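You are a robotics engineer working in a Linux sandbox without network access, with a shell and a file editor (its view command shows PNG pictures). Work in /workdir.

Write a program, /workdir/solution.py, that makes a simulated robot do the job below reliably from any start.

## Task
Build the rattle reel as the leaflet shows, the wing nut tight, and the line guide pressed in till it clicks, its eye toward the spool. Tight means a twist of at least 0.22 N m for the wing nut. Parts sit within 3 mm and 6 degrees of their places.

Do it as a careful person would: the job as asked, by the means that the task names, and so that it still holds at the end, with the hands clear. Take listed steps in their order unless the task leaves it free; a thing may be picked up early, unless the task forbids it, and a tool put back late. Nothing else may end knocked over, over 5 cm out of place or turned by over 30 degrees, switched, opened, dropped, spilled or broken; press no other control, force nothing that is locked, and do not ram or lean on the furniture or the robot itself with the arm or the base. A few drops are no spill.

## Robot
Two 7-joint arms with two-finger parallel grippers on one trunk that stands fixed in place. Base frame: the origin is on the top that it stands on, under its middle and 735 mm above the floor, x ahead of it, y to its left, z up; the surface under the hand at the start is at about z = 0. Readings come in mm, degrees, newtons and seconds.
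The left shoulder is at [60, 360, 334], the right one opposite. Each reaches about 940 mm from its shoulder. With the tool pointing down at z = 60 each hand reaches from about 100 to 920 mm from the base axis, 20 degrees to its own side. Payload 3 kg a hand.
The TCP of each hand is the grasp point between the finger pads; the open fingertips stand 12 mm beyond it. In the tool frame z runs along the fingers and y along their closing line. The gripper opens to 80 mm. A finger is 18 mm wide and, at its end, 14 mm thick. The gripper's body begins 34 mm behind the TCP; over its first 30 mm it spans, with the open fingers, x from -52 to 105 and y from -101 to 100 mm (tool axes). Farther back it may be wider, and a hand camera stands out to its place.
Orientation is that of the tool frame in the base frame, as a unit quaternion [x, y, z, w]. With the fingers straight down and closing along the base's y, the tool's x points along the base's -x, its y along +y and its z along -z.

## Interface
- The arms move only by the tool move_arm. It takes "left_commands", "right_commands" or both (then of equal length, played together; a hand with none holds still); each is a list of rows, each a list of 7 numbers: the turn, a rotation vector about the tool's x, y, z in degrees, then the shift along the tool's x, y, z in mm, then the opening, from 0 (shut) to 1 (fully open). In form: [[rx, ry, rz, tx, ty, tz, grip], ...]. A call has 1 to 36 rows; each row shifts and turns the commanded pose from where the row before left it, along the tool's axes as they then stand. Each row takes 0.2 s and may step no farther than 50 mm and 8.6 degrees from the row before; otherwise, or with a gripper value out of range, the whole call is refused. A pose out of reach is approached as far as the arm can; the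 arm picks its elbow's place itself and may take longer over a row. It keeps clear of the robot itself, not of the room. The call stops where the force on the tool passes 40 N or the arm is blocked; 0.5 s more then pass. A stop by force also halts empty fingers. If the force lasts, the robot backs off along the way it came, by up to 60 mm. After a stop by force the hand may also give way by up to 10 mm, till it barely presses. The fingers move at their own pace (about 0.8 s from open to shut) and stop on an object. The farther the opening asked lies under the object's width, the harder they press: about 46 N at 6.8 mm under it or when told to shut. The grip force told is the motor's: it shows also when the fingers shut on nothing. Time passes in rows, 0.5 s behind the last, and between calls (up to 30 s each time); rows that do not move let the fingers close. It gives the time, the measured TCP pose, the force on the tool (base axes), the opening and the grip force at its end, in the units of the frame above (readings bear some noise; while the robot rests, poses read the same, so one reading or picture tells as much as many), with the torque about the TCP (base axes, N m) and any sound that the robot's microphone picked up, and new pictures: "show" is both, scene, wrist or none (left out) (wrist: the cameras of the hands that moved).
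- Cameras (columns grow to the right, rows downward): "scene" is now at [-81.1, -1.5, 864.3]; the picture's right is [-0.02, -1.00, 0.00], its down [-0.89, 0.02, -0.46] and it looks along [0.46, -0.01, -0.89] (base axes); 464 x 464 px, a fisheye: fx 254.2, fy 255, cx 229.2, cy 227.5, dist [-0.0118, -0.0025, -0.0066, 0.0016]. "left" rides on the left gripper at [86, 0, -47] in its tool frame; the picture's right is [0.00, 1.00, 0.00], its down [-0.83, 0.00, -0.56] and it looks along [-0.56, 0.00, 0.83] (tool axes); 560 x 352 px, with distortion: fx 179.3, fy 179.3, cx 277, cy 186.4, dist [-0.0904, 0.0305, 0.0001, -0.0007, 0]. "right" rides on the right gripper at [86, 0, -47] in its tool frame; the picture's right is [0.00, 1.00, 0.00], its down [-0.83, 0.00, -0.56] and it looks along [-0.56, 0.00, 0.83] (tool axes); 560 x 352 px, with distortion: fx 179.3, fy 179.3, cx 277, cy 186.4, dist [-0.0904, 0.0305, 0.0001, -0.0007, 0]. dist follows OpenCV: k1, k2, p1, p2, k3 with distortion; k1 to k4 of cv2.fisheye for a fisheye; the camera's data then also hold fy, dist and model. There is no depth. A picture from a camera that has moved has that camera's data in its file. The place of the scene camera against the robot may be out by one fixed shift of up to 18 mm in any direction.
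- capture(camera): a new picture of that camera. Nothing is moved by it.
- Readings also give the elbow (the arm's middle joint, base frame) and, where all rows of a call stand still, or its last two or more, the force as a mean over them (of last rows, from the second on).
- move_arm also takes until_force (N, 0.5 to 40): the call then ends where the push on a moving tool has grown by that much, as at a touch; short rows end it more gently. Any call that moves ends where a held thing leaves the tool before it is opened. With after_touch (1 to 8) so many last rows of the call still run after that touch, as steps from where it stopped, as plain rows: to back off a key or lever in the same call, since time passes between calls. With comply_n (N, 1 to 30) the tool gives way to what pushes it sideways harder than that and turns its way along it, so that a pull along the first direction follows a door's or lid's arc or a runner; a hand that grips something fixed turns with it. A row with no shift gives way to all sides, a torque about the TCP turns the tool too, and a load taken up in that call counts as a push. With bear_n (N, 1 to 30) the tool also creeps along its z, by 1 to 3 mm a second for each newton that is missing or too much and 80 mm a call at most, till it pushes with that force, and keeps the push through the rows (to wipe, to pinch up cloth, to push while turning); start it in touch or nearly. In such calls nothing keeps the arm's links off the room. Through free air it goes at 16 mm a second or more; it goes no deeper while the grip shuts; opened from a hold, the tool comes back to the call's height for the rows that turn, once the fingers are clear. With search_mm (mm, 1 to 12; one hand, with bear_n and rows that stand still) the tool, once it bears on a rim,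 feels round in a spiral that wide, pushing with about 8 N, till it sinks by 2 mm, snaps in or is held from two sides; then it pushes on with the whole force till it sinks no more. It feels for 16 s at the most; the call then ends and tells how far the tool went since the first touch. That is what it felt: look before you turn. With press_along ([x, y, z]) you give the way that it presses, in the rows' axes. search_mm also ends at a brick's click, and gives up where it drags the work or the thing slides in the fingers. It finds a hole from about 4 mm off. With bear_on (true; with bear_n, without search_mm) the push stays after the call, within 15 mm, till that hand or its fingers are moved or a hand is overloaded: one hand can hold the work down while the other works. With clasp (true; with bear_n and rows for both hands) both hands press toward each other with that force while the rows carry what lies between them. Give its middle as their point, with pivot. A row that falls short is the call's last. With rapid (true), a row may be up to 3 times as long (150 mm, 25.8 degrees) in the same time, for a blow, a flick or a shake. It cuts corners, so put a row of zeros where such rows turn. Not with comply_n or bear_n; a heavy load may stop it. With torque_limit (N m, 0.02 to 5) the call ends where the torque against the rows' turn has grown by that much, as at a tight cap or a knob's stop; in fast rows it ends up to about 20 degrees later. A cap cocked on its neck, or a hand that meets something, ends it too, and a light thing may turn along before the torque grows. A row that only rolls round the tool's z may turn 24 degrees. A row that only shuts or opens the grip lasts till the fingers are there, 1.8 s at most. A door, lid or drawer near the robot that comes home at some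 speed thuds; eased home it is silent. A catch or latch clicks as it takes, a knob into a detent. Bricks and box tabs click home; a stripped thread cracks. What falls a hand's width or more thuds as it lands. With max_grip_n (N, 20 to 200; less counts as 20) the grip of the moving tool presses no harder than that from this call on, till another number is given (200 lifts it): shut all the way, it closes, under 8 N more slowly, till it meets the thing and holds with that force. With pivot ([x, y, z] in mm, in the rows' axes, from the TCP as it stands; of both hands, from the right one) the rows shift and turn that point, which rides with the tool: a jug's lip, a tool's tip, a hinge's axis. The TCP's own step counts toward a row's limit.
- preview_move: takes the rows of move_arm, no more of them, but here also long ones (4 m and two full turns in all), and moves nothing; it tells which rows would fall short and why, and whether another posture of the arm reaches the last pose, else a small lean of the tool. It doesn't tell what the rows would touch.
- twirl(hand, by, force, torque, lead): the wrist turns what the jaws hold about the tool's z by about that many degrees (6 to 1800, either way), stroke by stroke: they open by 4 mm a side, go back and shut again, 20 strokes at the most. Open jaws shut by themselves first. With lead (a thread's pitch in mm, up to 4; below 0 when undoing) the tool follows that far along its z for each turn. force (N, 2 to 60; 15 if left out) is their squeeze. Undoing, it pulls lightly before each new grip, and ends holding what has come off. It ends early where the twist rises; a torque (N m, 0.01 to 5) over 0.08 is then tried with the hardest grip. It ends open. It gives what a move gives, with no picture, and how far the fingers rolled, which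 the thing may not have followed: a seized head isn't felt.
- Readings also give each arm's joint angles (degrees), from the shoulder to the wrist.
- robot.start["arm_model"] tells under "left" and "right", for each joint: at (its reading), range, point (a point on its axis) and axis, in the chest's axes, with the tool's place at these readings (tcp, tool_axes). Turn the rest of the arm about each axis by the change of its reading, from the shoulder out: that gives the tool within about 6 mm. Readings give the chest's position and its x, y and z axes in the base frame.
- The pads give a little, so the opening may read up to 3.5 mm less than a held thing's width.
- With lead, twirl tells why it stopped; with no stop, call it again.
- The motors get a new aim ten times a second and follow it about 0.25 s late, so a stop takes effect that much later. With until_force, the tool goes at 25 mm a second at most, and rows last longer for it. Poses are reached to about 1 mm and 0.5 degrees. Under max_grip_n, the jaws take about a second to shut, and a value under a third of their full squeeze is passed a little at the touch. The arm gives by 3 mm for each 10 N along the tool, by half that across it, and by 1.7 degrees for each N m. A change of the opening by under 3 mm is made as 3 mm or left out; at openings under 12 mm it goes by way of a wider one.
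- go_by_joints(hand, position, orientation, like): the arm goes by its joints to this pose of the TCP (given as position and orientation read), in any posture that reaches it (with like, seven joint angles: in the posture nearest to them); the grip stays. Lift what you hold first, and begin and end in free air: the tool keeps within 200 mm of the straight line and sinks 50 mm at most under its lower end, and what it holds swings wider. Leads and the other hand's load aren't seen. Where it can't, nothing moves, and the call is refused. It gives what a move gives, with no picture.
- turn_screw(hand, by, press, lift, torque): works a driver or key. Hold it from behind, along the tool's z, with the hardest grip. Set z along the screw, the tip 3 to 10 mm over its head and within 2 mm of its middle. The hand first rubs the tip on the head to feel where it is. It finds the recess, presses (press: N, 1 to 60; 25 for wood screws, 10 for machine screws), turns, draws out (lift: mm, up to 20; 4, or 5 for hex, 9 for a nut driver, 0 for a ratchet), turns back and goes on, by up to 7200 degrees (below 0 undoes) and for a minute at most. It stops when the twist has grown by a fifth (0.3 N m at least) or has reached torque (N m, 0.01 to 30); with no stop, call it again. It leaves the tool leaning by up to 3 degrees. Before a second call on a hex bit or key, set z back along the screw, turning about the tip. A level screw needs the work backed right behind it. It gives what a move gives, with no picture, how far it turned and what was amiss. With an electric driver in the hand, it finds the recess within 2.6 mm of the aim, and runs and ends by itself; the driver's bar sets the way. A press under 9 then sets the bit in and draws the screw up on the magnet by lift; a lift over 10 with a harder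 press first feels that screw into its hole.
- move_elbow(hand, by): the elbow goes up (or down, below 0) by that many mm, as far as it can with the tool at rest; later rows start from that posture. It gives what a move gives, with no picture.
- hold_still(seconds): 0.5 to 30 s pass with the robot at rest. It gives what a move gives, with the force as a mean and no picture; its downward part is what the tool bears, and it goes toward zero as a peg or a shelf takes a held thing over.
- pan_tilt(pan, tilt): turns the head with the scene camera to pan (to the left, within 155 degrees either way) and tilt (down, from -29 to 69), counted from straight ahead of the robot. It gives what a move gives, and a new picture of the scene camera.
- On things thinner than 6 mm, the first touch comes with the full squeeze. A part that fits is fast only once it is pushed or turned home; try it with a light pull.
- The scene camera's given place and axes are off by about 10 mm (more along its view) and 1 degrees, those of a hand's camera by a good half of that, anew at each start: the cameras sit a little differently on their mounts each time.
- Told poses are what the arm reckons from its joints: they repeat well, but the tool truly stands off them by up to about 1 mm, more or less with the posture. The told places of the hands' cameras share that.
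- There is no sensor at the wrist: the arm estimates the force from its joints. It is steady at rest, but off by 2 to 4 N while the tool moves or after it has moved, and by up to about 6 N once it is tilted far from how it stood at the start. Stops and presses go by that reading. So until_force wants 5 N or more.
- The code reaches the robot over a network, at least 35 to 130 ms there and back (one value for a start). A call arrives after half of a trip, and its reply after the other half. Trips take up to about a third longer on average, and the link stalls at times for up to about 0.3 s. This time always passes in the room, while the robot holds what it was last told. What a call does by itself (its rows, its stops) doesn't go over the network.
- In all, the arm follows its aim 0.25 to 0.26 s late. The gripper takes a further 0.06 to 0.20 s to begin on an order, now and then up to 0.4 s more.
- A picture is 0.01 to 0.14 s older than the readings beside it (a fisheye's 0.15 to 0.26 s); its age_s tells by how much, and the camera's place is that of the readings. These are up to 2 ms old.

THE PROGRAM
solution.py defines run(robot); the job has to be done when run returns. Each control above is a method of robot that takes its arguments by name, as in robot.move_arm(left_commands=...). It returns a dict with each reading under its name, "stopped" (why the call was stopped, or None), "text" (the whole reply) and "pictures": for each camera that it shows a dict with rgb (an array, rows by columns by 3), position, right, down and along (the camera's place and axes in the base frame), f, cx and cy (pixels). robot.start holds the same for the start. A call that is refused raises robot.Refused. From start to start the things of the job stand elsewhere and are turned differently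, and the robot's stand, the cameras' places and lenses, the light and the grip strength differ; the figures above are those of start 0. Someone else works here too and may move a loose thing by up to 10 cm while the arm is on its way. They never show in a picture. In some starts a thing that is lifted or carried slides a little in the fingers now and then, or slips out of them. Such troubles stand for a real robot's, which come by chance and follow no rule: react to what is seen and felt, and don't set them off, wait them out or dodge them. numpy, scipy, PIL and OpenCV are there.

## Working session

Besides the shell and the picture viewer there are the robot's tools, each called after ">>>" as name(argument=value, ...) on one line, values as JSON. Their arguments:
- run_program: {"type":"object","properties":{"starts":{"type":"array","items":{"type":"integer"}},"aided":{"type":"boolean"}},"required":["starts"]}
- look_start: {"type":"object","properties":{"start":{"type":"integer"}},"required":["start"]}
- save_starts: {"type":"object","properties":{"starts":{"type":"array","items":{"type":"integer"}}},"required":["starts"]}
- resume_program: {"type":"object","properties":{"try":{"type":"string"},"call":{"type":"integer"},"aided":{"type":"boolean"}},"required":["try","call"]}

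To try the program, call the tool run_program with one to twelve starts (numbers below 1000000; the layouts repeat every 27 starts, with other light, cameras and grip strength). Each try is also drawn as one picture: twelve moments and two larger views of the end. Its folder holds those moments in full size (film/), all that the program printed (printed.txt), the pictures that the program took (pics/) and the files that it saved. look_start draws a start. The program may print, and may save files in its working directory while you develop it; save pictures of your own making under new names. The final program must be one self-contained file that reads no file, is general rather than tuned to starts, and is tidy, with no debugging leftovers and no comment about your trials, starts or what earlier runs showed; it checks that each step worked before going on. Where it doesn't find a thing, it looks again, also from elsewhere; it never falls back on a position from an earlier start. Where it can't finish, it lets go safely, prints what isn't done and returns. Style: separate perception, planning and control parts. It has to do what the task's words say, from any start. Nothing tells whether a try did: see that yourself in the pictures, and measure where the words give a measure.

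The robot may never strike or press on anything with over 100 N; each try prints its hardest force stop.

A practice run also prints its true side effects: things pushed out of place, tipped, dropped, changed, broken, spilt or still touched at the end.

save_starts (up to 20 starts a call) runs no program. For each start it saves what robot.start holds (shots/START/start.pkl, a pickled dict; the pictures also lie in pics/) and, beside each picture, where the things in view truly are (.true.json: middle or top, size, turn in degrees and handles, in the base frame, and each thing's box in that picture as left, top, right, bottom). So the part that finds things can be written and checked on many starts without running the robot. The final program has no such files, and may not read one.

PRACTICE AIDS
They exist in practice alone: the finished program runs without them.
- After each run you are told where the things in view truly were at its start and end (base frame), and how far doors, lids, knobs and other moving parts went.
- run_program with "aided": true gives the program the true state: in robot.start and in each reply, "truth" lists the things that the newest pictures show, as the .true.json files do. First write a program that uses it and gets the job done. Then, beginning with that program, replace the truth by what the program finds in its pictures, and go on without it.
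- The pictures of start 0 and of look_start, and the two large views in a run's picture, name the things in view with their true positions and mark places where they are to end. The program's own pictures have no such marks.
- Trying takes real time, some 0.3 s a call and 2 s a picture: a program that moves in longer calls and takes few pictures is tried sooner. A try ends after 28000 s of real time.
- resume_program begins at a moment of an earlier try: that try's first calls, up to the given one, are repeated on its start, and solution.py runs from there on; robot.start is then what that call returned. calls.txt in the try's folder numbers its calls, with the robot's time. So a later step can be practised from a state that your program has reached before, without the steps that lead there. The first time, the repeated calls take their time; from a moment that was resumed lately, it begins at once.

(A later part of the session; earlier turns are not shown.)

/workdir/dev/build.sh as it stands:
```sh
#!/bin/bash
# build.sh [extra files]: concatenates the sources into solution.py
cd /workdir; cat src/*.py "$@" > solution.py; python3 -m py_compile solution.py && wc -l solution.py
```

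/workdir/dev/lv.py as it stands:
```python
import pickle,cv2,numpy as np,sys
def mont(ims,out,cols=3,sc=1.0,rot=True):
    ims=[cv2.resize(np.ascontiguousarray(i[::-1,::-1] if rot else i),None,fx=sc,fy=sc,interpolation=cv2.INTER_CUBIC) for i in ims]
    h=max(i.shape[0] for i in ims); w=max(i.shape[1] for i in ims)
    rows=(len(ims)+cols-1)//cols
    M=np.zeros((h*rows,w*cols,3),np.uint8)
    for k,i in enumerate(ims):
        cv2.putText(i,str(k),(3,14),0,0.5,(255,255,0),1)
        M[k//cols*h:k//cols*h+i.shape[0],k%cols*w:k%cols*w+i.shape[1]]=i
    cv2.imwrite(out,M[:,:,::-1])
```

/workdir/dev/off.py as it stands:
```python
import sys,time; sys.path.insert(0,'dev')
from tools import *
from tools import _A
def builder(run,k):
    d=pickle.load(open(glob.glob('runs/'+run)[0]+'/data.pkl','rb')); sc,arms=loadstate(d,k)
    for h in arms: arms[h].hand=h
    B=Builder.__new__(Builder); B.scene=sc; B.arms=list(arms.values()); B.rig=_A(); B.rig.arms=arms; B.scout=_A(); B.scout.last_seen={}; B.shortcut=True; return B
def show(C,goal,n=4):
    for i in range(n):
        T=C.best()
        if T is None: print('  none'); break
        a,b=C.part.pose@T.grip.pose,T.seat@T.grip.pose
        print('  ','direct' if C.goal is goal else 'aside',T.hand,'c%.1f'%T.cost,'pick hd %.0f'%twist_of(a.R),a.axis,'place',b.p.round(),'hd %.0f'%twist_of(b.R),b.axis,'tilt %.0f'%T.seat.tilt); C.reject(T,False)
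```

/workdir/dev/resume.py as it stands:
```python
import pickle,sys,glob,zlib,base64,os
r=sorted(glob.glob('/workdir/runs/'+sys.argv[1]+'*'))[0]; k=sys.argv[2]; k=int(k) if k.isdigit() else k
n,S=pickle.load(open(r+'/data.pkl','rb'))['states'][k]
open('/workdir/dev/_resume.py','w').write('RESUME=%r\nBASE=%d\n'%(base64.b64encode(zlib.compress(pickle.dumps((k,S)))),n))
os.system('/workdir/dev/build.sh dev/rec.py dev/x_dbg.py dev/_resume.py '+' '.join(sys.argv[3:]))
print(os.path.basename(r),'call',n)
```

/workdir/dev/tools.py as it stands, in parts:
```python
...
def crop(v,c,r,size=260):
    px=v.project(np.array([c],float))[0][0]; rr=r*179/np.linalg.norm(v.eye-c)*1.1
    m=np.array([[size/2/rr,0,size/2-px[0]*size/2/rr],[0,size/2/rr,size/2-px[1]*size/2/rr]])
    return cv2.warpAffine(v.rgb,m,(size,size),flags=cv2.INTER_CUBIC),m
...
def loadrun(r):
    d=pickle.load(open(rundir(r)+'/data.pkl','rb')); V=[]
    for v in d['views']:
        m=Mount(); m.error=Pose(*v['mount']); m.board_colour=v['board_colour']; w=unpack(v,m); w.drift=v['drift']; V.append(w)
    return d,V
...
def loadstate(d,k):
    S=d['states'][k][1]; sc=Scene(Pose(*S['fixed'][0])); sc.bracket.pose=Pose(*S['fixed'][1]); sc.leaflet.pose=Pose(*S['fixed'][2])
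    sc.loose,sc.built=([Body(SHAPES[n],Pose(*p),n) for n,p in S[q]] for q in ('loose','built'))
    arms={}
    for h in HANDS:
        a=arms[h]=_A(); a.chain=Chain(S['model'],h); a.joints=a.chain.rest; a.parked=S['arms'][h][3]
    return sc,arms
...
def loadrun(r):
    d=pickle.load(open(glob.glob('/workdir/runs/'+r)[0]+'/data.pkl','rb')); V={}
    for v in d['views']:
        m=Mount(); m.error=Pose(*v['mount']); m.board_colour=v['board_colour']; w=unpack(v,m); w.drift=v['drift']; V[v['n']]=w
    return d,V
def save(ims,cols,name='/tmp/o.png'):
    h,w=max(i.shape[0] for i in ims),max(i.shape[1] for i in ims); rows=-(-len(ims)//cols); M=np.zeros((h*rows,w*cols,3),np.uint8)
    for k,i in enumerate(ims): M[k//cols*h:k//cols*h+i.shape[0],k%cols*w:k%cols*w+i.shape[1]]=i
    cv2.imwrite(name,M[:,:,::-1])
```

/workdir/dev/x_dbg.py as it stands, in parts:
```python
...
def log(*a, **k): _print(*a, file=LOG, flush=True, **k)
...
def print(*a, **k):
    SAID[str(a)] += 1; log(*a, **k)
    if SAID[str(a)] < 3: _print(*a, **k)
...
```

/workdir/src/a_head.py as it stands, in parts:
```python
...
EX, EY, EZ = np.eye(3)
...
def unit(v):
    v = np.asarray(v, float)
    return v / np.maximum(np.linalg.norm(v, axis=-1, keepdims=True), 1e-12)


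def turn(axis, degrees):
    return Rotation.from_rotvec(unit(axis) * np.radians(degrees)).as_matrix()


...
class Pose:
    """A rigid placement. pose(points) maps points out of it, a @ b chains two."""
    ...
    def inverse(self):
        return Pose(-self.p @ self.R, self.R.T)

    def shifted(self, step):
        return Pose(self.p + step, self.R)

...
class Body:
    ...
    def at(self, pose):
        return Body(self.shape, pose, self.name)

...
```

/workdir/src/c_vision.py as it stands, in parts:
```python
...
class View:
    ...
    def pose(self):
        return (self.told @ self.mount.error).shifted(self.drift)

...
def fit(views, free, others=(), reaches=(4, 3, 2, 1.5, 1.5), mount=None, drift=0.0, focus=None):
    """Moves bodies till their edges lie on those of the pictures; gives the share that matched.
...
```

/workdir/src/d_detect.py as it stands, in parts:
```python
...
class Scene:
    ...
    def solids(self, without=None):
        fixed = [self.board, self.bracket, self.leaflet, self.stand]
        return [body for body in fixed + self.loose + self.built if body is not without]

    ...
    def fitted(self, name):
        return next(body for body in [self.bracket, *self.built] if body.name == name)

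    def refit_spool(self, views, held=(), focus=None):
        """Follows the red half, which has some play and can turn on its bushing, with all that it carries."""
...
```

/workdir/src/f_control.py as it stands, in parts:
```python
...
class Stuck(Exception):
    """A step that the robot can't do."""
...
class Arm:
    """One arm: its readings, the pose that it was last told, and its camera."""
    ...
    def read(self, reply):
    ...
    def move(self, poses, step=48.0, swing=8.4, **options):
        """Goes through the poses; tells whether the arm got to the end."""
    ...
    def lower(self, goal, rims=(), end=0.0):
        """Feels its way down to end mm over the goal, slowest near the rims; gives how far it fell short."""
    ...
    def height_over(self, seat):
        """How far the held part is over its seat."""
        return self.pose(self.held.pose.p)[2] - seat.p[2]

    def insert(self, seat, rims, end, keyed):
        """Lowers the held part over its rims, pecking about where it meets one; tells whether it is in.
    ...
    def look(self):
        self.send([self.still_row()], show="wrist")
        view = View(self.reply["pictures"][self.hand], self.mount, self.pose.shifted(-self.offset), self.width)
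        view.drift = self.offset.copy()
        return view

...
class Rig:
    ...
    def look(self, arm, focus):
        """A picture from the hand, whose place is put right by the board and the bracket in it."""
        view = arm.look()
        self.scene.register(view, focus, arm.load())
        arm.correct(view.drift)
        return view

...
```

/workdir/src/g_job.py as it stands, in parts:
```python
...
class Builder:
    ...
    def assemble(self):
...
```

```bash
cd /workdir; cat dev/tools.py; cat runs/038_start23/log.txt | cut -c1-200 | head -30; cat > dev/t.py <<'E'
from off import *
d,V=loadrun('038_start23')
print(list(V))
ims=[cv2.resize(V[k].rgb,None,fx=1.4,fy=1.4,interpolation=cv2.INTER_CUBIC) for k in list(V)[:2]+list(V)[3:5]]
save(ims,2)
E
python3 -c "import sys;sys.path.insert(0,'dev');exec(open('dev/t.py').read())"
```

```text
import pickle,sys,glob,os
from lv import mont
exec(''.join(open(f).read() for f in sorted(glob.glob('/workdir/src/*.py'))))
np.set_printoptions(precision=2,suppress=True,linewidth=160)
def overlay(view,bodies,others=(),sc=4,pad=12,box=None,grip=False,draw=True):
    E=[visible_edges(view,b,[*bodies,*others],grip)[1] for b in bodies]; A=np.vstack(E)
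    if box is None:
        if not len(A): return np.zeros((20,20,3),np.uint8)
        lo=np.maximum(A.min(0)-pad,0).astype(int); hi=np.minimum(A.max(0)+pad,view.rgb.shape[1::-1]).astype(int)
    else: lo,hi=np.array(box[:2]),np.array(box[2:])
    if sc>20: sc=sc/max(hi-lo)
    im=cv2.resize(view.rgb[lo[1]:hi[1],lo[0]:hi[0]],None,fx=sc,fy=sc,interpolation=cv2.INTER_CUBIC)
    if draw:
      for e,col in zip(E,itertools.cycle([(0,255,0),(0,255,255),(255,0,255)])):
        for q in (e-lo+0.5)*sc-0.5: cv2.circle(im,(int(q[0]*16),int(q[1]*16)),10,col,-1,cv2.LINE_AA,4)
    return im
def old_views():
    M={h:Mount() for h in HANDS}
    for h,d in [('left',[2.69,-2.22,-3.37]),('right',[3.66,2.7,-1])]:
        M[h].error=Pose(np.array(d)@CAMERA_IN_TOOL.R,Rotation.from_rotvec([-.5,.28,-.28],degrees=True).as_matrix())
    out=[]
    for f in ['005','006']:
        out.append([View(v['pic'],M[v['h']],Pose(*v['pose']),v['w']) for v in pickle.load(open(f'/workdir/runs/{f}_start0/views.pkl','rb'))])
    return M,out[0],out[1]
def measure(views,make,dims,pose,sig,reaches=(5,4,3,2,2,1.5,1.5),others=(),dsig=2.0,drift=0.3,fixed=()):
    """joint fit of dimensions and pose"""
    keys=[k for k in dims if k not in fixed]; dims=dict(dims); body=Body(make(**dims),pose); n=len(keys)
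    S=np.r_[np.full(n,dsig),np.array(sig)*[1,1,1,.01745,.01745,.01745],np.full(3*len(views),drift)]; tot=np.zeros(len(S))
    for reach in reaches:
        JJ=[];MM=[];WW=[]
        for v,view in enumerate(views):
            eye=body.pose.local(view.eye); P0=body.pose(body.shape.edges(eye)[0])
            pts,px,nr,dk=visible_edges(view,body,others)
            if not len(pts): continue
            idx=np.array([np.abs(P0-p).sum(1).argmin() for p in pts])
            m,w=match_edges(view,px,nr,dk,reach)
            g=np.stack([((view.project(pts+0.05*e)[0]-px)*nr).sum(1)/0.05 for e in np.eye(3)],1)
            J=np.zeros((len(pts),len(S)))
            for i,k in enumerate(keys):
                for h in (1e-5,-1e-5):
                    P1=body.pose(make(**{**dims,k:dims[k]+h}).edges(eye)[0])
                    if len(P1)==len(P0): J[:,i]=((P1-P0)[idx]*g).sum(1)/h; break
            J[:,n:n+6]=np.c_[g,np.cross(pts-body.pose.p,g)]; J[:,n+6+3*v:n+9+3*v]=-g
            JJ.append(J*S);MM.append(m);WW.append(w)
        J,m,w0=np.vstack(JJ),np.concatenate(MM),np.concatenate(WW); st=np.zeros(len(S))
        for sc in (.7*reach,.5*reach,.35*reach,.3*reach):
            w=w0/(1+((m-J@st)/sc)**2)**2/.49; H=J.T@(J*w[:,None])+np.eye(len(S)); st=np.linalg.solve(H,J.T@(w*m)-tot)
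        tot+=st; d=st*S
        for i,k in enumerate(keys): dims[k]+=d[i]
        body=Body(make(**dims),body.pose.turned(Rotation.from_rotvec(d[n+3:n+6]).as_matrix()).shifted(d[n:n+3]))
        for v,view in enumerate(views): view.drift=view.drift+d[n+6+3*v:n+9+3*v]
    sd=np.sqrt(np.diag(np.linalg.inv(H)))*S
    print(' '.join('%s=%.2f(%.2f)'%(k,dims[k],sd[i]) for i,k in enumerate(keys)),'| p',body.pose.p,'yaw %.2f tilt %.2f'%(body.pose.yaw,body.pose.tilt),'share %.2f'%np.mean(w0*(np.abs(m-J@st)<.7)))
    return body
NAMES = {"spool spacer": "spacer", "spool bushing": "bushing", "red spool half": "red half", "cream spool half": "cream half", "reel bell": "bell", "spool rung": "rung", "drag washer": "washer", "wing nut": "wing nut", "line guide": "guide"}
def unpack(v,mount):
    tool=Pose(*v['tool']); cam=tool@CAMERA_IN_TOOL
    pic=dict(rgb=cv2.imdecode(v['jpg'],1),f=v['focal'][0],fy=v['focal'][1],cx=v['centre'][0],cy=v['centre'][1],dist=v['dist'],position=cam.p,right=cam.R[:,0],down=cam.R[:,1],along=cam.R[:,2])
    w=View(pic,mount,tool,v['opening']); w.meta=v; return w
def load(f):
    d=pickle.load(open(f,'rb')); M={h:Mount() for h in HANDS}
    return d,M,[unpack(v,M[v['hand']]) for v in d['views']]
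def show_mount(m): return 't',(CAMERA_IN_TOOL.R@m.error.p).round(2),'r',Rotation.from_matrix(m.error.R).as_rotvec(degrees=True).round(2)
def cal(s):
    d,M,V=load(f'/workdir/runs/010_start{s}/data.pkl'); c=pickle.load(open('/workdir/dev/cal.pkl','rb'))[s]
    for h in HANDS: M[h].error=Pose(*c[0][h])
    for v,dr in zip(V,c[1]): v.drift=dr
    sc=Scene(Pose(*c[2])); sc.bracket.pose=Pose(*c[3]); return d,sc,V
STARTS=[0,2,3,7,8,9,12,21,23,24]
def crop(v,c,r,size=260):
    px=v.project(np.array([c],float))[0][0]; rr=r*179/np.linalg.norm(v.eye-c)*1.1
    m=np.array([[size/2/rr,0,size/2-px[0]*size/2/rr],[0,size/2/rr,size/2-px[1]*size/2/rr]])
    return cv2.warpAffine(v.rgb,m,(size,size),flags=cv2.INTER_CUBIC),m
def cropover(v,body,r,size=260,others=(),c=None):
    im,m=crop(v,body.pose([0,0,body.shape.skin(50)[:,2].max()/2]) if c is None else c,r,size)
    for q in visible_edges(v,body,others)[1]@m[:,:2].T+m[:,2]: cv2.circle(im,(int(q[0]*16),int(q[1]*16)),12,(0,255,0),-1,cv2.LINE_AA,4)
    return im
def true_bodies(d):
    out=[]
    for t in d['truth']:
        if t['name'] in NAMES:
            n=NAMES[t['name']]; b=Body(SHAPES[n],upright([*t['centre'][:2],t['centre'][2]-t['size'][2]/2],t['yaw']),n); b.t=t
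            if t['tilt']<3: b.pose.p[2]=t['foot_top_z'][0]
            out.append(b)
    return out
def rundir(r): return glob.glob('/workdir/runs/%03d_start*'%int(r))[0]
def loadrun(r):
    d=pickle.load(open(rundir(r)+'/data.pkl','rb')); V=[]
    for v in d['views']:
        m=Mount(); m.error=Pose(*v['mount']); m.board_colour=v['board_colour']; w=unpack(v,m); w.drift=v['drift']; V.append(w)
    return d,V
class _A: pass
def loadstate(d,k):
    S=d['states'][k][1]; sc=Scene(Pose(*S['fixed'][0])); sc.bracket.pose=Pose(*S['fixed'][1]); sc.leaflet.pose=Pose(*S['fixed'][2])
    sc.loose,sc.built=([Body(SHAPES[n],Pose(*p),n) for n,p in S[q]] for q in ('loose','built'))
    arms={}
    for h in HANDS:
        a=arms[h]=_A(); a.chain=Chain(S['model'],h); a.joints=a.chain.rest; a.parked=S['arms'][h][3]
    return sc,arms
def heldbody(v):
    n,p,R=v.meta['held']; return Body(SHAPES[n],v.tool.shifted(v.drift)@Pose(p,R),n)
def loadrun(r):
    d=pickle.load(open(glob.glob('/workdir/runs/'+r)[0]+'/data.pkl','rb')); V={}
    for v in d['views']:
        m=Mount(); m.error=Pose(*v['mount']); m.board_colour=v['board_colour']; w=unpack(v,m); w.drift=v['drift']; V[v['n']]=w
    return d,V
def save(ims,cols,name='/tmp/o.png'):
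    h,w=max(i.shape[0] for i in ims),max(i.shape[1] for i in ims); rows=-(-len(ims)//cols); M=np.zeros((h*rows,w*cols,3),np.uint8)
    for k,i in enumerate(ims): M[k//cols*h:k//cols*h+i.shape[0],k%cols*w:k%cols*w+i.shape[1]]=i
    cv2.imwrite(name,M[:,:,::-1])
12 place_part cream half call 290 t 472 short 0
  stance 0.90 1 2
  stance 0.83 0 2
  stance 0.86 1 2
  stance 0.97 1 2
  stance 0.86 1 2
  stance 0.76 1 2
 take l c0.4 lean 0 hd -8>-3 fall 0 agr 0.77 moved [0.6 0.4 0. ] w 25.1/26
 held 0.67 end 0.0 d [-1.4 -0.2 -0.5] [-0.1  0.3 -1.9] off [ 0.5  0.5 -0.8] yaw -160.7
seat [ 303.6 -216.7   86.9] 19.272374365693295
  touch holding [ 0.   0.1 12.4] F [0.1 1.2 0.6]
low 311 [ 303.3 -216.3  125.8] [0.1 1.2 0.1] [-3.2 -0.3  1.3] [('red poo', [303.0, -216.0, 65.0], -41.0, 0), ('crea sp', [303.0, -216.0, 111.0], -40.0, 1)] yaw 19.3
  touch holding [ 0.2  0.1 12.4] F [-0.8  1.3  1.3]
low 314 [ 303.5 -216.4  125.8] [-0.7  1.1  1.2] [-1.6 -2.3 -0.1] [('red poo', [303.0, -216.0, 65.0], -41.0, 0), ('crea sp', [303.0, -216.0, 111.0], -38.0, 1)] yaw 21.3
  touch holding [-0.2 -0.6 12.3] F [-0.6  0.3 -0.5]
low 317 [ 303.1 -216.9  125.7] [-0.5  0.1 -0.8] [-0.7  0.3  0.5] [('red poo', [303.0, -216.0, 65.0], -41.0, 0), ('crea sp', [303.0, -217.0, 111.0], -42.0, 1)] yaw 17.4
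  touch holding [ 0.2 -0.4 12.6] F [-1.1  0.4 -0.7]
low 320 [ 303.5 -216.9  126. ] [-1.1  0.  -0.8] [-0.7  0.3  0.3] [('red poo', [303.0, -216.0, 65.0], -41.0, 1), ('crea sp', [303.0, -217.0, 111.0], -36.0, 1)] yaw 23.1
  touch holding [-0.2 -0.5 12.3] F [-0.7  0.  -0.7]
low 323 [ 303.5 -215.8  125.5] [-0.9 -0.7 -1.2] [-0.1 -1.1  1.6] [('red poo', [303.0, -216.0, 65.0], -40.0, 0), ('crea sp', [303.0, -216.0, 111.0], -43.0, 1)] yaw 15.4
up 325 [ 303.3 -215.4  133.2] [-0.6  1.1 -3. ] [-1.7 -0.4 -0.4] [('red poo', [303.0, -216.0, 65.0], -40.0, 0), ('crea sp', [303.0, -216.0, 118.0], -43.0, 1)] yaw 15.4
up 327 [ 303.  -216.   141.5] [-1.1  2.1 -3.1] [-3.1 -1.1 -2.6] [('red poo', [303.0, -216.0, 65.0], -40.0, 0), ('crea sp', [303.0, -216.0, 127.0], -43.0, 1)] yaw 15.4
up 329 [ 303.  -216.   149.5] [-0.8  1.7 -2.8] [-3.5 -2.6 -0.1] [('red poo', [303.0, -216.0, 65.0], -40.0, 0), ('crea sp', [303.0, -216.0, 135.0], -43.0, 1)] yaw 15.4
up 331 [ 302.8 -215.9  157.9] [-0.6  0.9 -2.2] [-2.9 -1.3 -0.9] [('red poo', [303.0, -216.0, 65.0], -40.0, 0), ('crea sp', [303.0, -216.0, 143.0], -43.0, 1)] yaw 15.4
low 333 [ 303.4 -216.   125.7] [-0.9  1.5 -1.2] [-2.3  0.2  0.5] [('red poo', [303.0, -216.0, 65.0], -40.0, 0), ('crea sp', [303.0, -216.0, 111.0], -43.0, 1)] yaw 15.4
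FAIL at 12 call 333 ame == "cream half")   File "solution.py", line 2298, in _i     raise Stuck('done %s' % r) <run_path>.Stuck: done False 
Traceback (most recent call last):
  File "solution.py", line 2274, in run
    experiment(B) if 'experiment' in globals() else B.assemble()
    ~~~~~~~~~~^^^
[293, 296, 300, 307, 311, 314, 317, 320, 323, 325, 327, 329, 331, 333]
```

View /tmp/o.png

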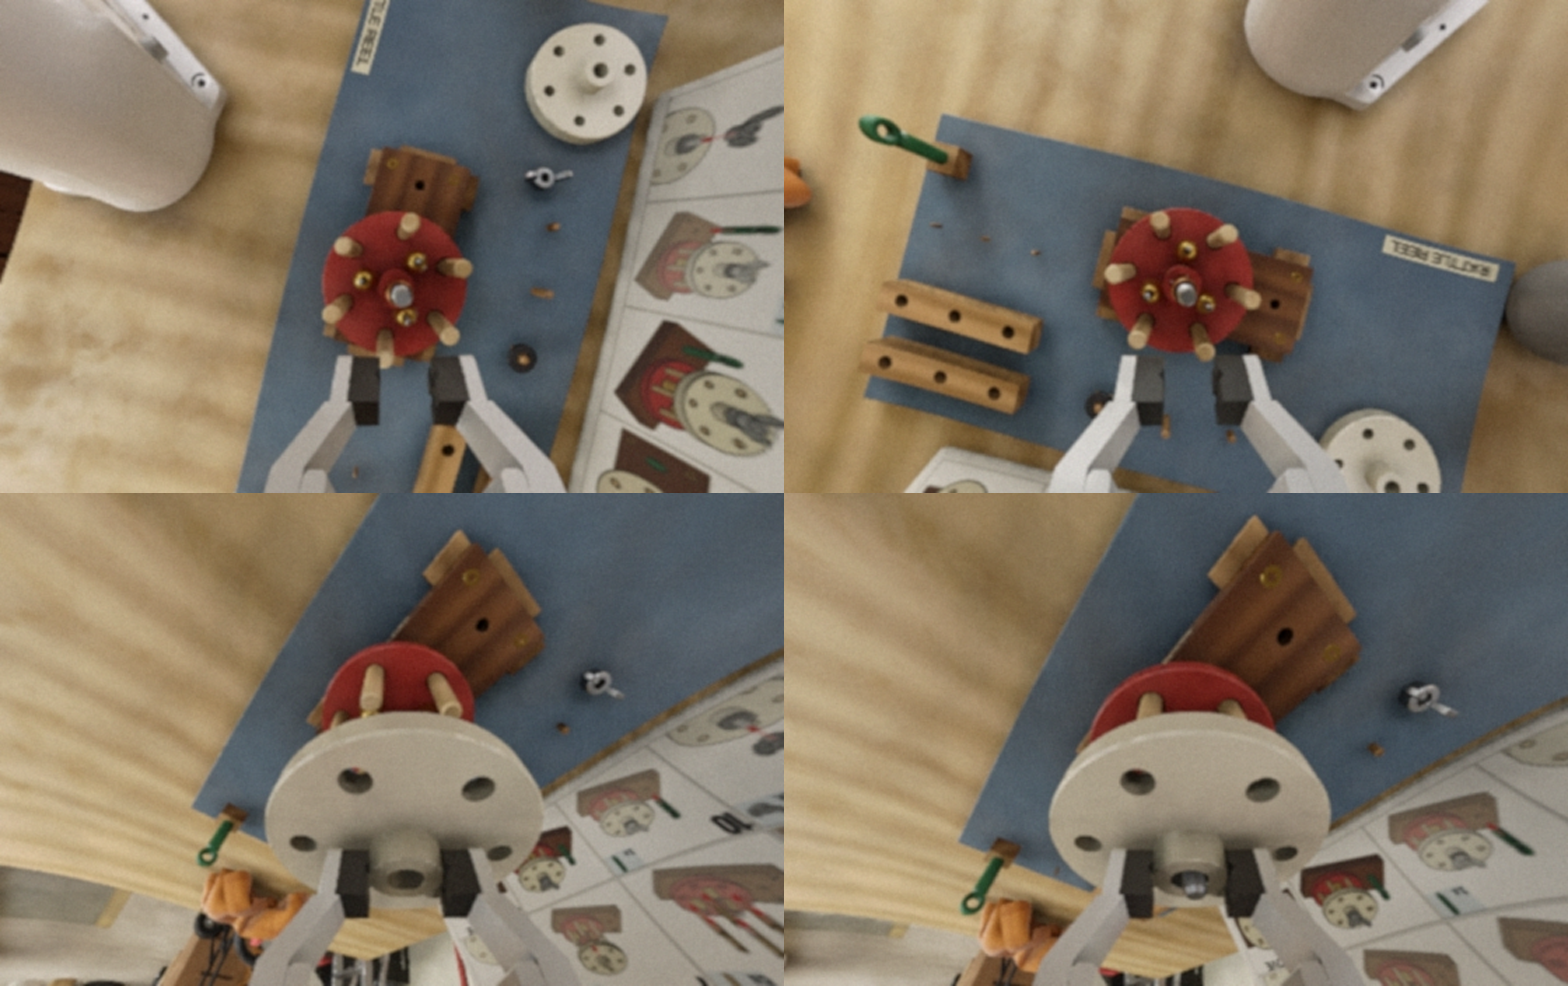

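```bash
cd /workdir; for f in runs/0[23]*/log.txt; do if grep -q "cream half call" $f; then echo == $f; grep -A22 "place_part cream half" $f | grep -v stance | awk '/place_part washer/{exit} {print}' | cut -c1-150 | head -14; fi; done 2>/dev/null | head -120; cat src/c_vision.py
```

```text
== runs/030_start6/log.txt
12 place_part cream half call 361 t 576 short 0
 take l c0.1 lean 0 hd -52>-109 fall 0 agr 0.82 moved [0.4 0.  0.1] w 25.0/26
 held 0.76 end 0.0 d [-0.2 -0.2 -0.8] [-0.1  0.1 -0.1] off [-0.5  0.5 -0.5] yaw 78.2
 seen True 0.77 n432 [-0.1  0.2  0.3] true (array([ 0.9, -0.2,  0.1]), -101.0, 0)
== runs/037_start2/log.txt
12 place_part cream half call 331 t 526 short 13
 take l c0.5 lean 0 hd -36>-23 fall 0 agr 0.83 moved [ 0.6  0.8 -0.1] w 25.0/26
 held 0.74 end 0.0 d [-0.2 -0.2  0.2] [ 0.   0.2 -0.1] off [ 0.8  0.2 -1.1] yaw 74.8
 seen True 0.80 n457 [ 0.1 -0.4  0.9] true (array([-0.5, -0.9,  0. ]), -165.0, 0)
== runs/037_start23/log.txt
12 place_part cream half call 290 t 472 short 0
 take l c0.4 lean 0 hd -8>-3 fall 0 agr 0.78 moved [ 0.4  0.4 -0. ] w 25.1/26
 held 0.67 end 0.0 d [-0.  -0.2 -0.2] [-0.2  0.4 -1.9] off [ 0.3  0.7 -0.8] yaw -160.7
  touch holding [-0.2  0.4 23.5] F [-1.4  0.1 -1.1]
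  touch holding [-0.1 -0.3 23.1] F [-0.5  1.4 -0.2]
  touch holding [ 0.3 -0.3 22.7] F [-0.7  0.3  0.3]
  touch holding [-0.3 -0.3 22.7] F [-0.5  0.8  0. ]
  touch holding [ 0.1  0.7 22.5] F [0.5 1.3 0.4]
  touch holding [ 0.2 -1.  22.5] F [ 0.5  0.8 -0.1]
  touch holding [ 0.1  0.2 22.4] F [ 0.4  1.6 -1.1]
  touch holding [ 0.4 -0.3 22.5] F [0.2 1.6 0.1]
  touch holding [ 0.5  0.5 22.7] F [1.3 2.8 0.3]
  touch holding [-0.7 -0.6 21.5] F [-0.7  1.2 -1. ]
  touch holding [-0.2  0.6 24.3] F [-0.2  1.8  0.1]
== runs/037_start7/log.txt
12 place_part cream half call 298 t 479 short 0
Trying again: a rung doesn't stand upright.
11 place_part rung call 304 t 491 short 0
 take l c0.9 lean -5 hd -49>-49 fall 0 agr 0.69 moved [ 0.3 -0.1  0.6] w 8.9/10
 held 0.68 end 3.0 d [ 0.  -0.   0.1] [0. 0. 0.] off [ 0.5 -0.4 -1.4] yaw 70.9
 seen True 0.90 n48 [ 0.  -0.   0.2] true (array([-0.8,  0.8,  0.1]), -50.0, 0)
12 place_part cream half call 322 t 512 short 0
 take l c0.4 lean 0 hd -139>4 fall 0 agr 0.87 moved [ 0.2 -0.1 -0. ] w 23.5/26
 held 0.76 end 0.0 d [ 0.2  0.  -0.5] [-0.   0.1 -0.1] off [ 0.5  0.2 -0.7] yaw 71.3
 seen True 0.84 n449 [ 0.  -0.1  0.8] true (array([-0.8,  0.3,  0. ]), 71.0, 0)
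== runs/038_start23/log.txt
12 place_part cream half call 290 t 472 short 0
 take l c0.4 lean 0 hd -8>-3 fall 0 agr 0.77 moved [0.6 0.4 0. ] w 25.1/26
 held 0.67 end 0.0 d [-1.4 -0.2 -0.5] [-0.1  0.3 -1.9] off [ 0.5  0.5 -0.8] yaw -160.7
seat [ 303.6 -216.7   86.9] 19.272374365693295
  touch holding [ 0.   0.1 12.4] F [0.1 1.2 0.6]
low 311 [ 303.3 -216.3  125.8] [0.1 1.2 0.1] [-3.2 -0.3  1.3] [('red poo', [303.0, -216.0, 65.0], -41.0, 0), ('crea sp', [303.0, -216.0, 111.0], -40.0
  touch holding [ 0.2  0.1 12.4] F [-0.8  1.3  1.3]
low 314 [ 303.5 -216.4  125.8] [-0.7  1.1  1.2] [-1.6 -2.3 -0.1] [('red poo', [303.0, -216.0, 65.0], -41.0, 0), ('crea sp', [303.0, -216.0, 111.0], -3
  touch holding [-0.2 -0.6 12.3] F [-0.6  0.3 -0.5]
low 317 [ 303.1 -216.9  125.7] [-0.5  0.1 -0.8] [-0.7  0.3  0.5] [('red poo', [303.0, -216.0, 65.0], -41.0, 0), ('crea sp', [303.0, -217.0, 111.0], -4
  touch holding [ 0.2 -0.4 12.6] F [-1.1  0.4 -0.7]
low 320 [ 303.5 -216.9  126. ] [-1.1  0.  -0.8] [-0.7  0.3  0.3] [('red poo', [303.0, -216.0, 65.0], -41.0, 1), ('crea sp', [303.0, -217.0, 111.0], -3
  touch holding [-0.2 -0.5 12.3] F [-0.7  0.  -0.7]
low 323 [ 303.5 -215.8  125.5] [-0.9 -0.7 -1.2] [-0.1 -1.1  1.6] [('red poo', [303.0, -216.0, 65.0], -40.0, 0), ('crea sp', [303.0, -216.0, 111.0], -4


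# ======================================================================================
# Perception: cameras and edge fitting
# ======================================================================================

class Mount:
    """How a camera truly sits on its mount, against its told place (in the camera's axes)."""

    def __init__(self):
        self.error = Pose()
        self.board_colour = np.zeros(3)


class View:
    """One picture with the place that it was taken from."""

    def __init__(self, picture, mount, tool=None, opening=80.0):
        self.rgb = np.ascontiguousarray(picture["rgb"][:, :, :3])
        self.image = cv2.GaussianBlur(self.rgb.astype(np.float32), (0, 0), 0.6)
        self.focal = np.array([picture["f"], picture.get("fy", picture["f"])], float)
        self.centre = np.array([picture["cx"], picture["cy"]], float)
        self.dist = np.r_[picture.get("dist", []), np.zeros(5)][:5]
        self.fisheye = picture.get("model") == "fisheye"
        axes = np.array([picture["right"], picture["down"], picture["along"]], float).T
        self.told = Pose(picture["position"], Rotation.from_matrix(axes).as_matrix())
        self.mount, self.tool, self.opening = mount, None, opening
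        if tool is not None:
            self.tool = Pose(tool.p, self.told.R @ CAMERA_IN_TOOL.R.T)
            self.told = self.tool @ CAMERA_IN_TOOL
        self.drift = np.zeros(3)
        self.fields = {}

    @property
    def pose(self):
        return (self.told @ self.mount.error).shifted(self.drift)

    @property
    def eye(self):
        return self.pose.p

    def gripper(self):
        return [] if self.tool is None else [Body(gripper_shape(self.opening), self.tool.shifted(self.drift))]

    def project(self, points):
        """Pixels of the points, and which of them fall inside the picture."""
        q = self.pose.local(points)
        k = self.dist
        if self.fisheye:
            side = np.maximum(np.hypot(q[:, 0], q[:, 1]), 1e-9)
            a = np.arctan2(side, q[:, 2])
            scale = a * (1 + k[0] * a ** 2 + k[1] * a ** 4 + k[2] * a ** 6 + k[3] * a ** 8) / side
            flat, ahead = q[:, :2] * scale[:, None], a < 1.05
        else:
            x, y = (q[:, :2] / np.maximum(q[:, 2:], 1e-3)).T
            r2 = x * x + y * y
            scale = 1 + k[0] * r2 + k[1] * r2 ** 2 + k[4] * r2 ** 3
            flat = np.c_[x * scale + 2 * k[2] * x * y + k[3] * (r2 + 2 * x * x),
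                         y * scale + k[2] * (r2 + 2 * y * y) + 2 * k[3] * x * y]
            ahead = (q[:, 2] > 5) & (r2 < 3.5)
        pixels = np.clip(flat * self.focal + self.centre, -1e4, 1e4)
        size = np.array(self.rgb.shape[1::-1])
        return pixels, ahead & (pixels > 4).all(1) & (pixels < size - 5).all(1)

    def rays(self, pixels):
        K = np.array([[self.focal[0], 0, self.centre[0]], [0, self.focal[1], self.centre[1]], [0, 0, 1]])
        pixels = np.array(pixels, float).reshape(-1, 1, 2)
        if self.fisheye:
            flat = cv2.fisheye.undistortPoints(pixels, K, self.dist[:4])
        else:
            flat = cv2.undistortPointsIter(pixels, K, self.dist, None, None, (3, 40, 1e-8))
        return unit(np.c_[flat[:, 0], np.ones(len(flat))]) @ self.pose.R.T

    def on_level(self, pixels, z):
        rays = self.rays(pixels)
        return self.eye + rays * ((z - self.eye[2]) / np.minimum(rays[:, 2], -1e-3))[:, None]

    def colours(self, pixels, image=None):
        """The picture's colours at an array of pixels of any shape."""
        image = self.image if image is None else image
        flat = np.asarray(pixels, np.float32).reshape(-1, 2)
        padded = np.resize(flat, (-(-len(flat) // 1000) * 1000, 2)).reshape(-1, 1000, 2)
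        if not len(flat):
            return np.zeros((*np.shape(pixels)[:-1], image[0, 0].size))
        values = cv2.remap(image, padded, None, cv2.INTER_CUBIC, borderMode=cv2.BORDER_REPLICATE)
        return values.reshape(len(padded) * 1000, -1)[:len(flat)].reshape(*np.shape(pixels)[:-1], -1)

    def tones(self):
        red, green, blue = np.log(self.image + 6).transpose(2, 0, 1)
        return np.dstack([red - green, blue - green, green])

    def likeness(self, name):
        """Per pixel, 0 to 1: how much more it has this thing's colour than the board's or the table's."""
        def fitness(kind):
            usual, shading = COLOURS[kind]
            spread = np.diag([0.04, 0.045, 0.16]) ** 2 + np.outer(shading, shading)
            gap = self.tones - self.mount.board_colour - usual
            return np.exp(-0.5 * (gap @ np.linalg.inv(spread) * gap).sum(2))

        if name not in self.fields:
            own = fitness(name)
            share = (own / (own + fitness("board") + fitness("table") + 0.003)).astype(np.float32)
            self.fields[name] = cv2.medianBlur(share, 5)
        return self.fields[name]

    def sees(self, points, others=(), grow=0.5):
        seen = self.project(points)[1]
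        for other in [*others, *self.gripper()]:
            seen[seen] = ~other.hides(self.eye, points[seen], grow)
        return seen


def visible_edges(view, body, others=(), on_gripper=False):
    """Points of the body's edges in view, with their pixels, normals in the picture and darkness."""
    points, tangents, dark = body.shape.edges(body.pose.local(view.eye))
    points, tangents = body.pose(points), tangents @ body.pose.R.T
    lifted = points + 1.2 * unit(view.eye - points)
    seen = ~body.hides(view.eye, lifted, -0.3)
    seen &= view.project(points)[1] if on_gripper else view.sees(lifted, [b for b in others if b is not body], 0.8)
    points, tangents, dark = points[seen], tangents[seen], dark[seen]
    pixels = view.project(points)[0]
    along = unit(view.project(points + 0.1 * tangents)[0] - pixels)
    return points, pixels, np.c_[-along[:, 1], along[:, 0]], dark


def edge_strength(view, pixels, normals, dark, reach):
    """Contrast across each edge point at offsets along its normal: (offsets, strengths)."""
    offsets = np.arange(-reach - 1.0, reach + 1.01, 0.5)
    along = np.c_[normals[:, 1], -normals[:, 0]]
    across = pixels[:, None] + offsets[:, None] * normals[:, None]
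    profile = sum(view.colours(across + side * along[:, None]) for side in (-0.8, 0.0, 0.8)) / 3
    slope = profile[:, 2:] - profile[:, :-2]
    strength = np.linalg.norm(slope, axis=2)
    return offsets[1:-1], np.where(dark[:, None] * slope.sum(2) < 0, 0.0, strength)


def match_edges(view, pixels, normals, dark, reach):
    """For each edge point: how far off along its normal the picture's edge lies, and a weight."""
    offsets, strength = edge_strength(view, pixels, normals, dark, reach)
    before, here, after = strength[:, :-2], strength[:, 1:-1], strength[:, 2:]
    nearness = np.exp(-0.5 * (offsets[1:-1] / (0.6 * reach)) ** 2)
    merit = np.where((here > before) & (here >= after), np.sqrt(here) * nearness, 0.0)
    rows, best = np.arange(len(pixels)), merit.argmax(1)
    a, b, c = before[rows, best], here[rows, best], after[rows, best]
    offset = offsets[1:-1][best] + 0.25 * (a - c) / np.minimum(a - 2 * b + c, -1e-6)
    found = merit[rows, best] > 0
    return np.where(found, offset, 0.0), found * np.clip((b - 3.0) / 12.0, 0, 1)


def fit(views, free, others=(), reaches=(4, 3, 2, 1.5, 1.5), mount=None, drift=0.0, focus=None):
    """Moves bodies till their edges lie on those of the pictures; gives the share that matched.

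    free lists (body, sigmas) or (body, sigmas, frame): how far the body may shift along (mm) and
    turn about (degrees) the frame's axes. With mount, those are the same for the cameras' mounts,
    which the fingers then help to fix; drift is how far each view may stand off its told place.
    Edges near the focus count most.
    """
    mounts = list({id(v.mount): v.mount for v in views}.values()) if mount is not None else []
    to_radians = np.array([1, 1, 1, *[np.pi / 180] * 3])
    sigmas = np.concatenate([np.array(f[1]) * to_radians for f in free] +
                            [np.array(mount) * to_radians for _ in mounts] + [np.full(3 * len(views), drift)])
    frames = [f[2] if len(f) > 2 else Pose(f[0].pose.p) for f in free]
    bodies = [f[0] for f in free]
    first_view = 6 * (len(free) + len(mounts))
    total = np.zeros(len(sigmas))
    share = 0.0
    for reach in reaches:
        rows, misses, weights = [], [], []
        for v, view in enumerate(views):
            items = list(enumerate(bodies))
            if mounts and view.tool is not None:
                items.append((None, Body(finger_marks(view.opening), view.tool.shifted(view.drift))))
            for b, body in items:
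                points, pixels, normals, dark = visible_edges(view, body, [*bodies, *others], b is None)
                if not len(points):
                    continue
                miss, weight = match_edges(view, pixels, normals, dark, reach)
                if focus is not None:
                    weight = weight / (1 + (np.linalg.norm(points - focus, axis=1) / 70) ** 2)
                g = np.stack([((view.project(points + 0.05 * e)[0] - pixels) * normals).sum(1) / 0.05
                              for e in np.eye(3)], 1)
                J = np.zeros((len(points), len(sigmas)))
                if b is not None:
                    J[:, 6 * b:6 * b + 6] = np.c_[g @ frames[b].R, np.cross(points - frames[b].p, g) @ frames[b].R]
                    J[:, first_view + 3 * v:first_view + 3 * v + 3] = -g
                if mounts:
                    m, cam = 6 * (len(free) + mounts.index(view.mount)), view.pose
                    J[:, m:m + 6] = -np.c_[g @ cam.R, np.cross(points - cam.p, g) @ cam.R]
                rows.append(J * sigmas)
                misses.append(miss)
                weights.append(weight)
        if not rows:
            return 0.0
        J, miss, weight = np.vstack(rows), np.concatenate(misses), np.concatenate(weights)
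        step = np.zeros(len(sigmas))
        for scale in (0.7 * reach, 0.5 * reach, 0.35 * reach, 0.3 * reach):
            w = weight / (1 + ((miss - J @ step) / scale) ** 2) ** 2 / 0.7 ** 2
            step = np.linalg.solve(J.T @ (J * w[:, None]) + np.eye(len(step)), J.T @ (w * miss) - total)
        share = float(np.mean(weight * (np.abs(miss - J @ step) < 0.7)))
        total += step
        step = step * sigmas
        for b, body in enumerate(bodies):
            shift, spin = frames[b].R @ step[6 * b:6 * b + 3], frames[b].R @ step[6 * b + 3:6 * b + 6]
            body.pose = body.pose.turned(Rotation.from_rotvec(spin).as_matrix(), frames[b].p).shifted(shift)
            frames[b] = frames[b].shifted(shift)
        for k, m in enumerate(mounts):
            d = step[6 * (len(free) + k):][:6]
            m.error = m.error @ Pose(d[:3], Rotation.from_rotvec(d[3:]).as_matrix())
        for v, view in enumerate(views):
            view.drift = view.drift + step[first_view + 3 * v:][:3]
    return share


def edge_field(view, blur):
    """Per pixel, the doubled direction of the edge there; its length nears 1 on a clear edge."""
    if blur not in view.fields:
        gx = cv2.Sobel(view.image, cv2.CV_32F, 1, 0, scale=0.25)
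        gy = cv2.Sobel(view.image, cv2.CV_32F, 0, 1, scale=0.25)
        xx, yy, xy = (gx * gx).sum(2), (gy * gy).sum(2), (gx * gy).sum(2)
        field = np.dstack([xx - yy, 2 * xy]) / (xx + yy + 12.0 ** 2)[:, :, None]
        view.fields[blur] = cv2.GaussianBlur(field, (0, 0), blur)
    return view.fields[blur]


def scan(views, body, shifts, others=(), blur=1.0, most=250, on_gripper=False):
    """How well the body's edges agree with the pictures (-1 to 1) at each of the shifts."""
    score, count = np.zeros(len(shifts)), 0
    for view in views:
        points, _, normals, _ = visible_edges(view, body, others, on_gripper)
        keep = slice(None, None, len(points) // most + 1)
        points, (nx, ny) = points[keep], normals[keep].T
        if len(points):
            pixels = view.project((points + shifts[:, None]).reshape(-1, 3))[0]
            size = np.array(view.rgb.shape[1::-1])
            col, row = np.clip(np.rint(pixels), 0, size - 1).astype(int).T
            field = edge_field(view, blur)[row, col].reshape(len(shifts), -1, 2)
            score += field[:, :, 0] @ (nx * nx - ny * ny) + field[:, :, 1] @ (2 * nx * ny)
            count += len(points)
    return score / max(count, 20)


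def grid(reach, step, axes=(EX, EY)):
    ticks = np.arange(-round(reach / step), round(reach / step) + 1) * step
    return np.array(list(itertools.product(ticks, repeat=len(axes)))) @ np.array(axes)
```

```bash
cd /workdir; cat > dev/t.py <<'E'
from off import *
for run,key,ks in (('038_start23',12,None),('037_start2',12,None),('037_start7',12,None),('030_start6',12,None)):
    d,V=loadrun(run); n0=d['states'][key][0]; sc,arms=loadstate(d,key)
    ks=[k for k in V if k>n0][:2]; views=[V[k] for k in ks]
    sc.refit_spool(views); red=sc.fitted('red half')
    print(run,ks,'red',red.pose.p,red.pose.yaw,'axle',sc.axle)
    for rung in [b for b in sc.built if b.name=='rung']:
        b=rung.at(rung.pose); piv=rung.pose([0,0,4])
        s=fit(views,[(b,(0.1,0.1,0.5,3,3,0),Pose(piv))],sc.solids(rung))
        top=b.pose([0,0,52]); dd=top-rung.pose([0,0,52]); out=unit((rung.pose.p-red.pose.p)*[1,1,0])
        print('  %.2f rad %.2f tan %.2f z %.2f'%(s,dd@out,dd@np.cross(EZ,out),dd[2]), dd[:2])
    if run.startswith('038'):
        ims=[crop(v,red.pose([0,0,45]),55,700)[0] for v in views]
save(ims,2)
E
python3 -c "import sys;sys.path.insert(0,'dev');exec(open('dev/t.py').read())"
```

```text
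038_start23 [293, 296] red [ 303.62 -216.68   42.91] -160.72762563331364 axle [ 303.64 -215.24   12.75]
  0.82 rad 0.08 tan 0.15 z 0.07 [-0.03 -0.17]
  0.85 rad -0.08 tan -0.02 z 0.16 [-0.    0.08]
  0.84 rad -0.30 tan 0.45 z 0.06 [0.07 0.54]
  0.97 rad -0.02 tan 0.05 z 0.22 [-0.03  0.04]
  0.86 rad -0.06 tan -0.29 z 0.16 [ 0.27 -0.11]
  0.71 rad 0.47 tan -0.43 z 0.08 [-0.08  0.63]
037_start2 [334, 337] red [ 302.5  -215.07   42.98] 74.77488728100317 axle [ 304.53 -214.72   12.51]
  0.93 rad -0.35 tan 0.18 z 0.31 [-0.26 -0.29]
  0.93 rad -0.48 tan -0.11 z 0.10 [ 0.42 -0.26]
  0.65 rad -0.14 tan -0.28 z 0.04 [0.06 0.31]
  0.70 rad -0.30 tan 0.18 z 0.28 [0.25 0.24]
  0.73 rad 0.28 tan -0.35 z 0.14 [-0.05 -0.45]
  0.91 rad -0.46 tan -0.07 z 0.23 [-0.43 -0.18]
037_start7 [301, 304] red [ 302.83 -215.09   43.02] 71.3135006723478 axle [ 304.25 -215.06   12.47]
  0.95 rad -0.27 tan 0.03 z 0.23 [-0.12 -0.25]
  0.98 rad -0.35 tan -0.16 z 0.14 [ 0.35 -0.16]
  0.83 rad -0.60 tan 0.10 z 0.15 [0.61 0.02]
  0.88 rad 0.19 tan -0.13 z 0.07 [-0.19 -0.14]
  0.37 rad 0.57 tan 0.18 z 0.02 [ 0.51 -0.31]
  0.98 rad -0.78 tan 0.03 z 0.19 [-0.77 -0.12]
030_start6 [364, 367] red [ 303.06 -215.84   42.92] 78.15277048151016 axle [ 303.77 -214.49   12.58]
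  0.98 rad 0.04 tan 0.17 z 0.05 [-0.15  0.07]
  0.81 rad 0.29 tan 0.13 z 0.03 [-0.3  0.1]
  0.83 rad -1.53 tan 0.05 z 0.05 [1.47 0.43]
  0.90 rad -0.08 tan -0.24 z 0.03 [-0.22  0.13]
  0.94 rad -0.06 tan 0.11 z 0.13 [0.03 0.12]
  0.98 rad -0.08 tan -0.15 z 0.18 [-0.03 -0.17]
```

View /tmp/o.png

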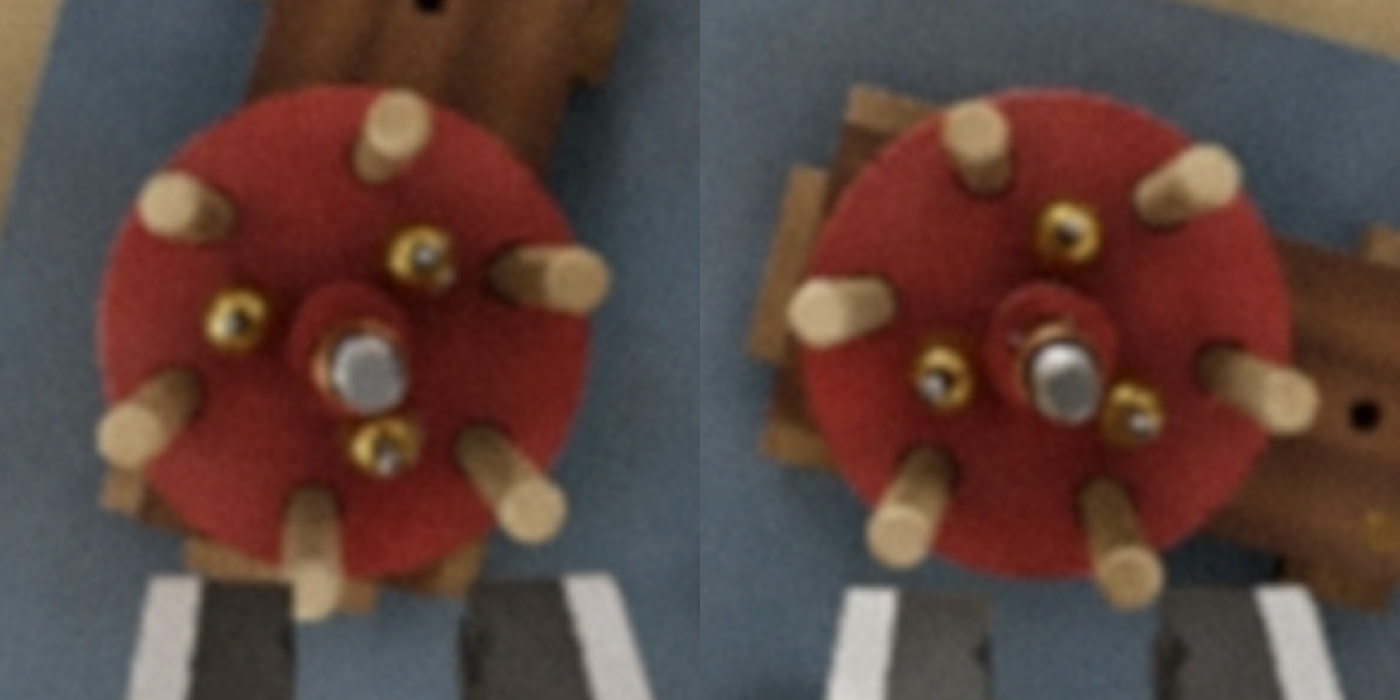

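```bash
cd /workdir; cat > dev/x_e.py <<'E'
def tr(arm):
    arm.look(); return [(t['name'][:3], t['centre'], t['yaw'], t['tilt']) for t in arm.robot.truth if any(k in t['name'] for k in ('half',))]
def _i(arm, seat, rims, end, keyed):
    print('seat', seat.p, seat.yaw, 'held tilt', (arm.pose @ arm.held.pose).tilt); hold = arm.held.pose.inverse()
    for dx, dy, yaw in ((0, 0, 0), (-0.8, 0, 0), (0, 0.8, 0), (0.8, 0, 0), (0, -0.8, 0), (0, 0, -1), (0, 0, 2)):
        place = (seat @ Pose(R=turn(EZ, yaw))).shifted(np.array([dx, dy, 0])) @ hold
        arm.move([place.shifted(30 * EZ)], step=4.0); out = []
        arm.lower(place, rims, 3); out.append((8, round(arm.height_over(seat), 1)))
        for f in (14, 20, 28):
            if arm.height_over(seat) > 5:
                arm.move([place.shifted(-2 * EZ)], step=1.5, until_force=f); out.append((f, round(arm.height_over(seat), 1)))
        print((dx, dy, yaw), out, (arm.pose.p - place.p)[:2], arm.force, tr(arm))
        arm.move([place.shifted(30 * EZ)], step=4.0); log('   up', arm.force, tr(arm))
    raise Stuck('done')
Arm.insert = _i
def experiment(B): B.assemble()
E
python3 dev/resume.py 037_start23 c290 dev/x_e.py
```

```text
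2298 solution.py
037_start23 call 290
```

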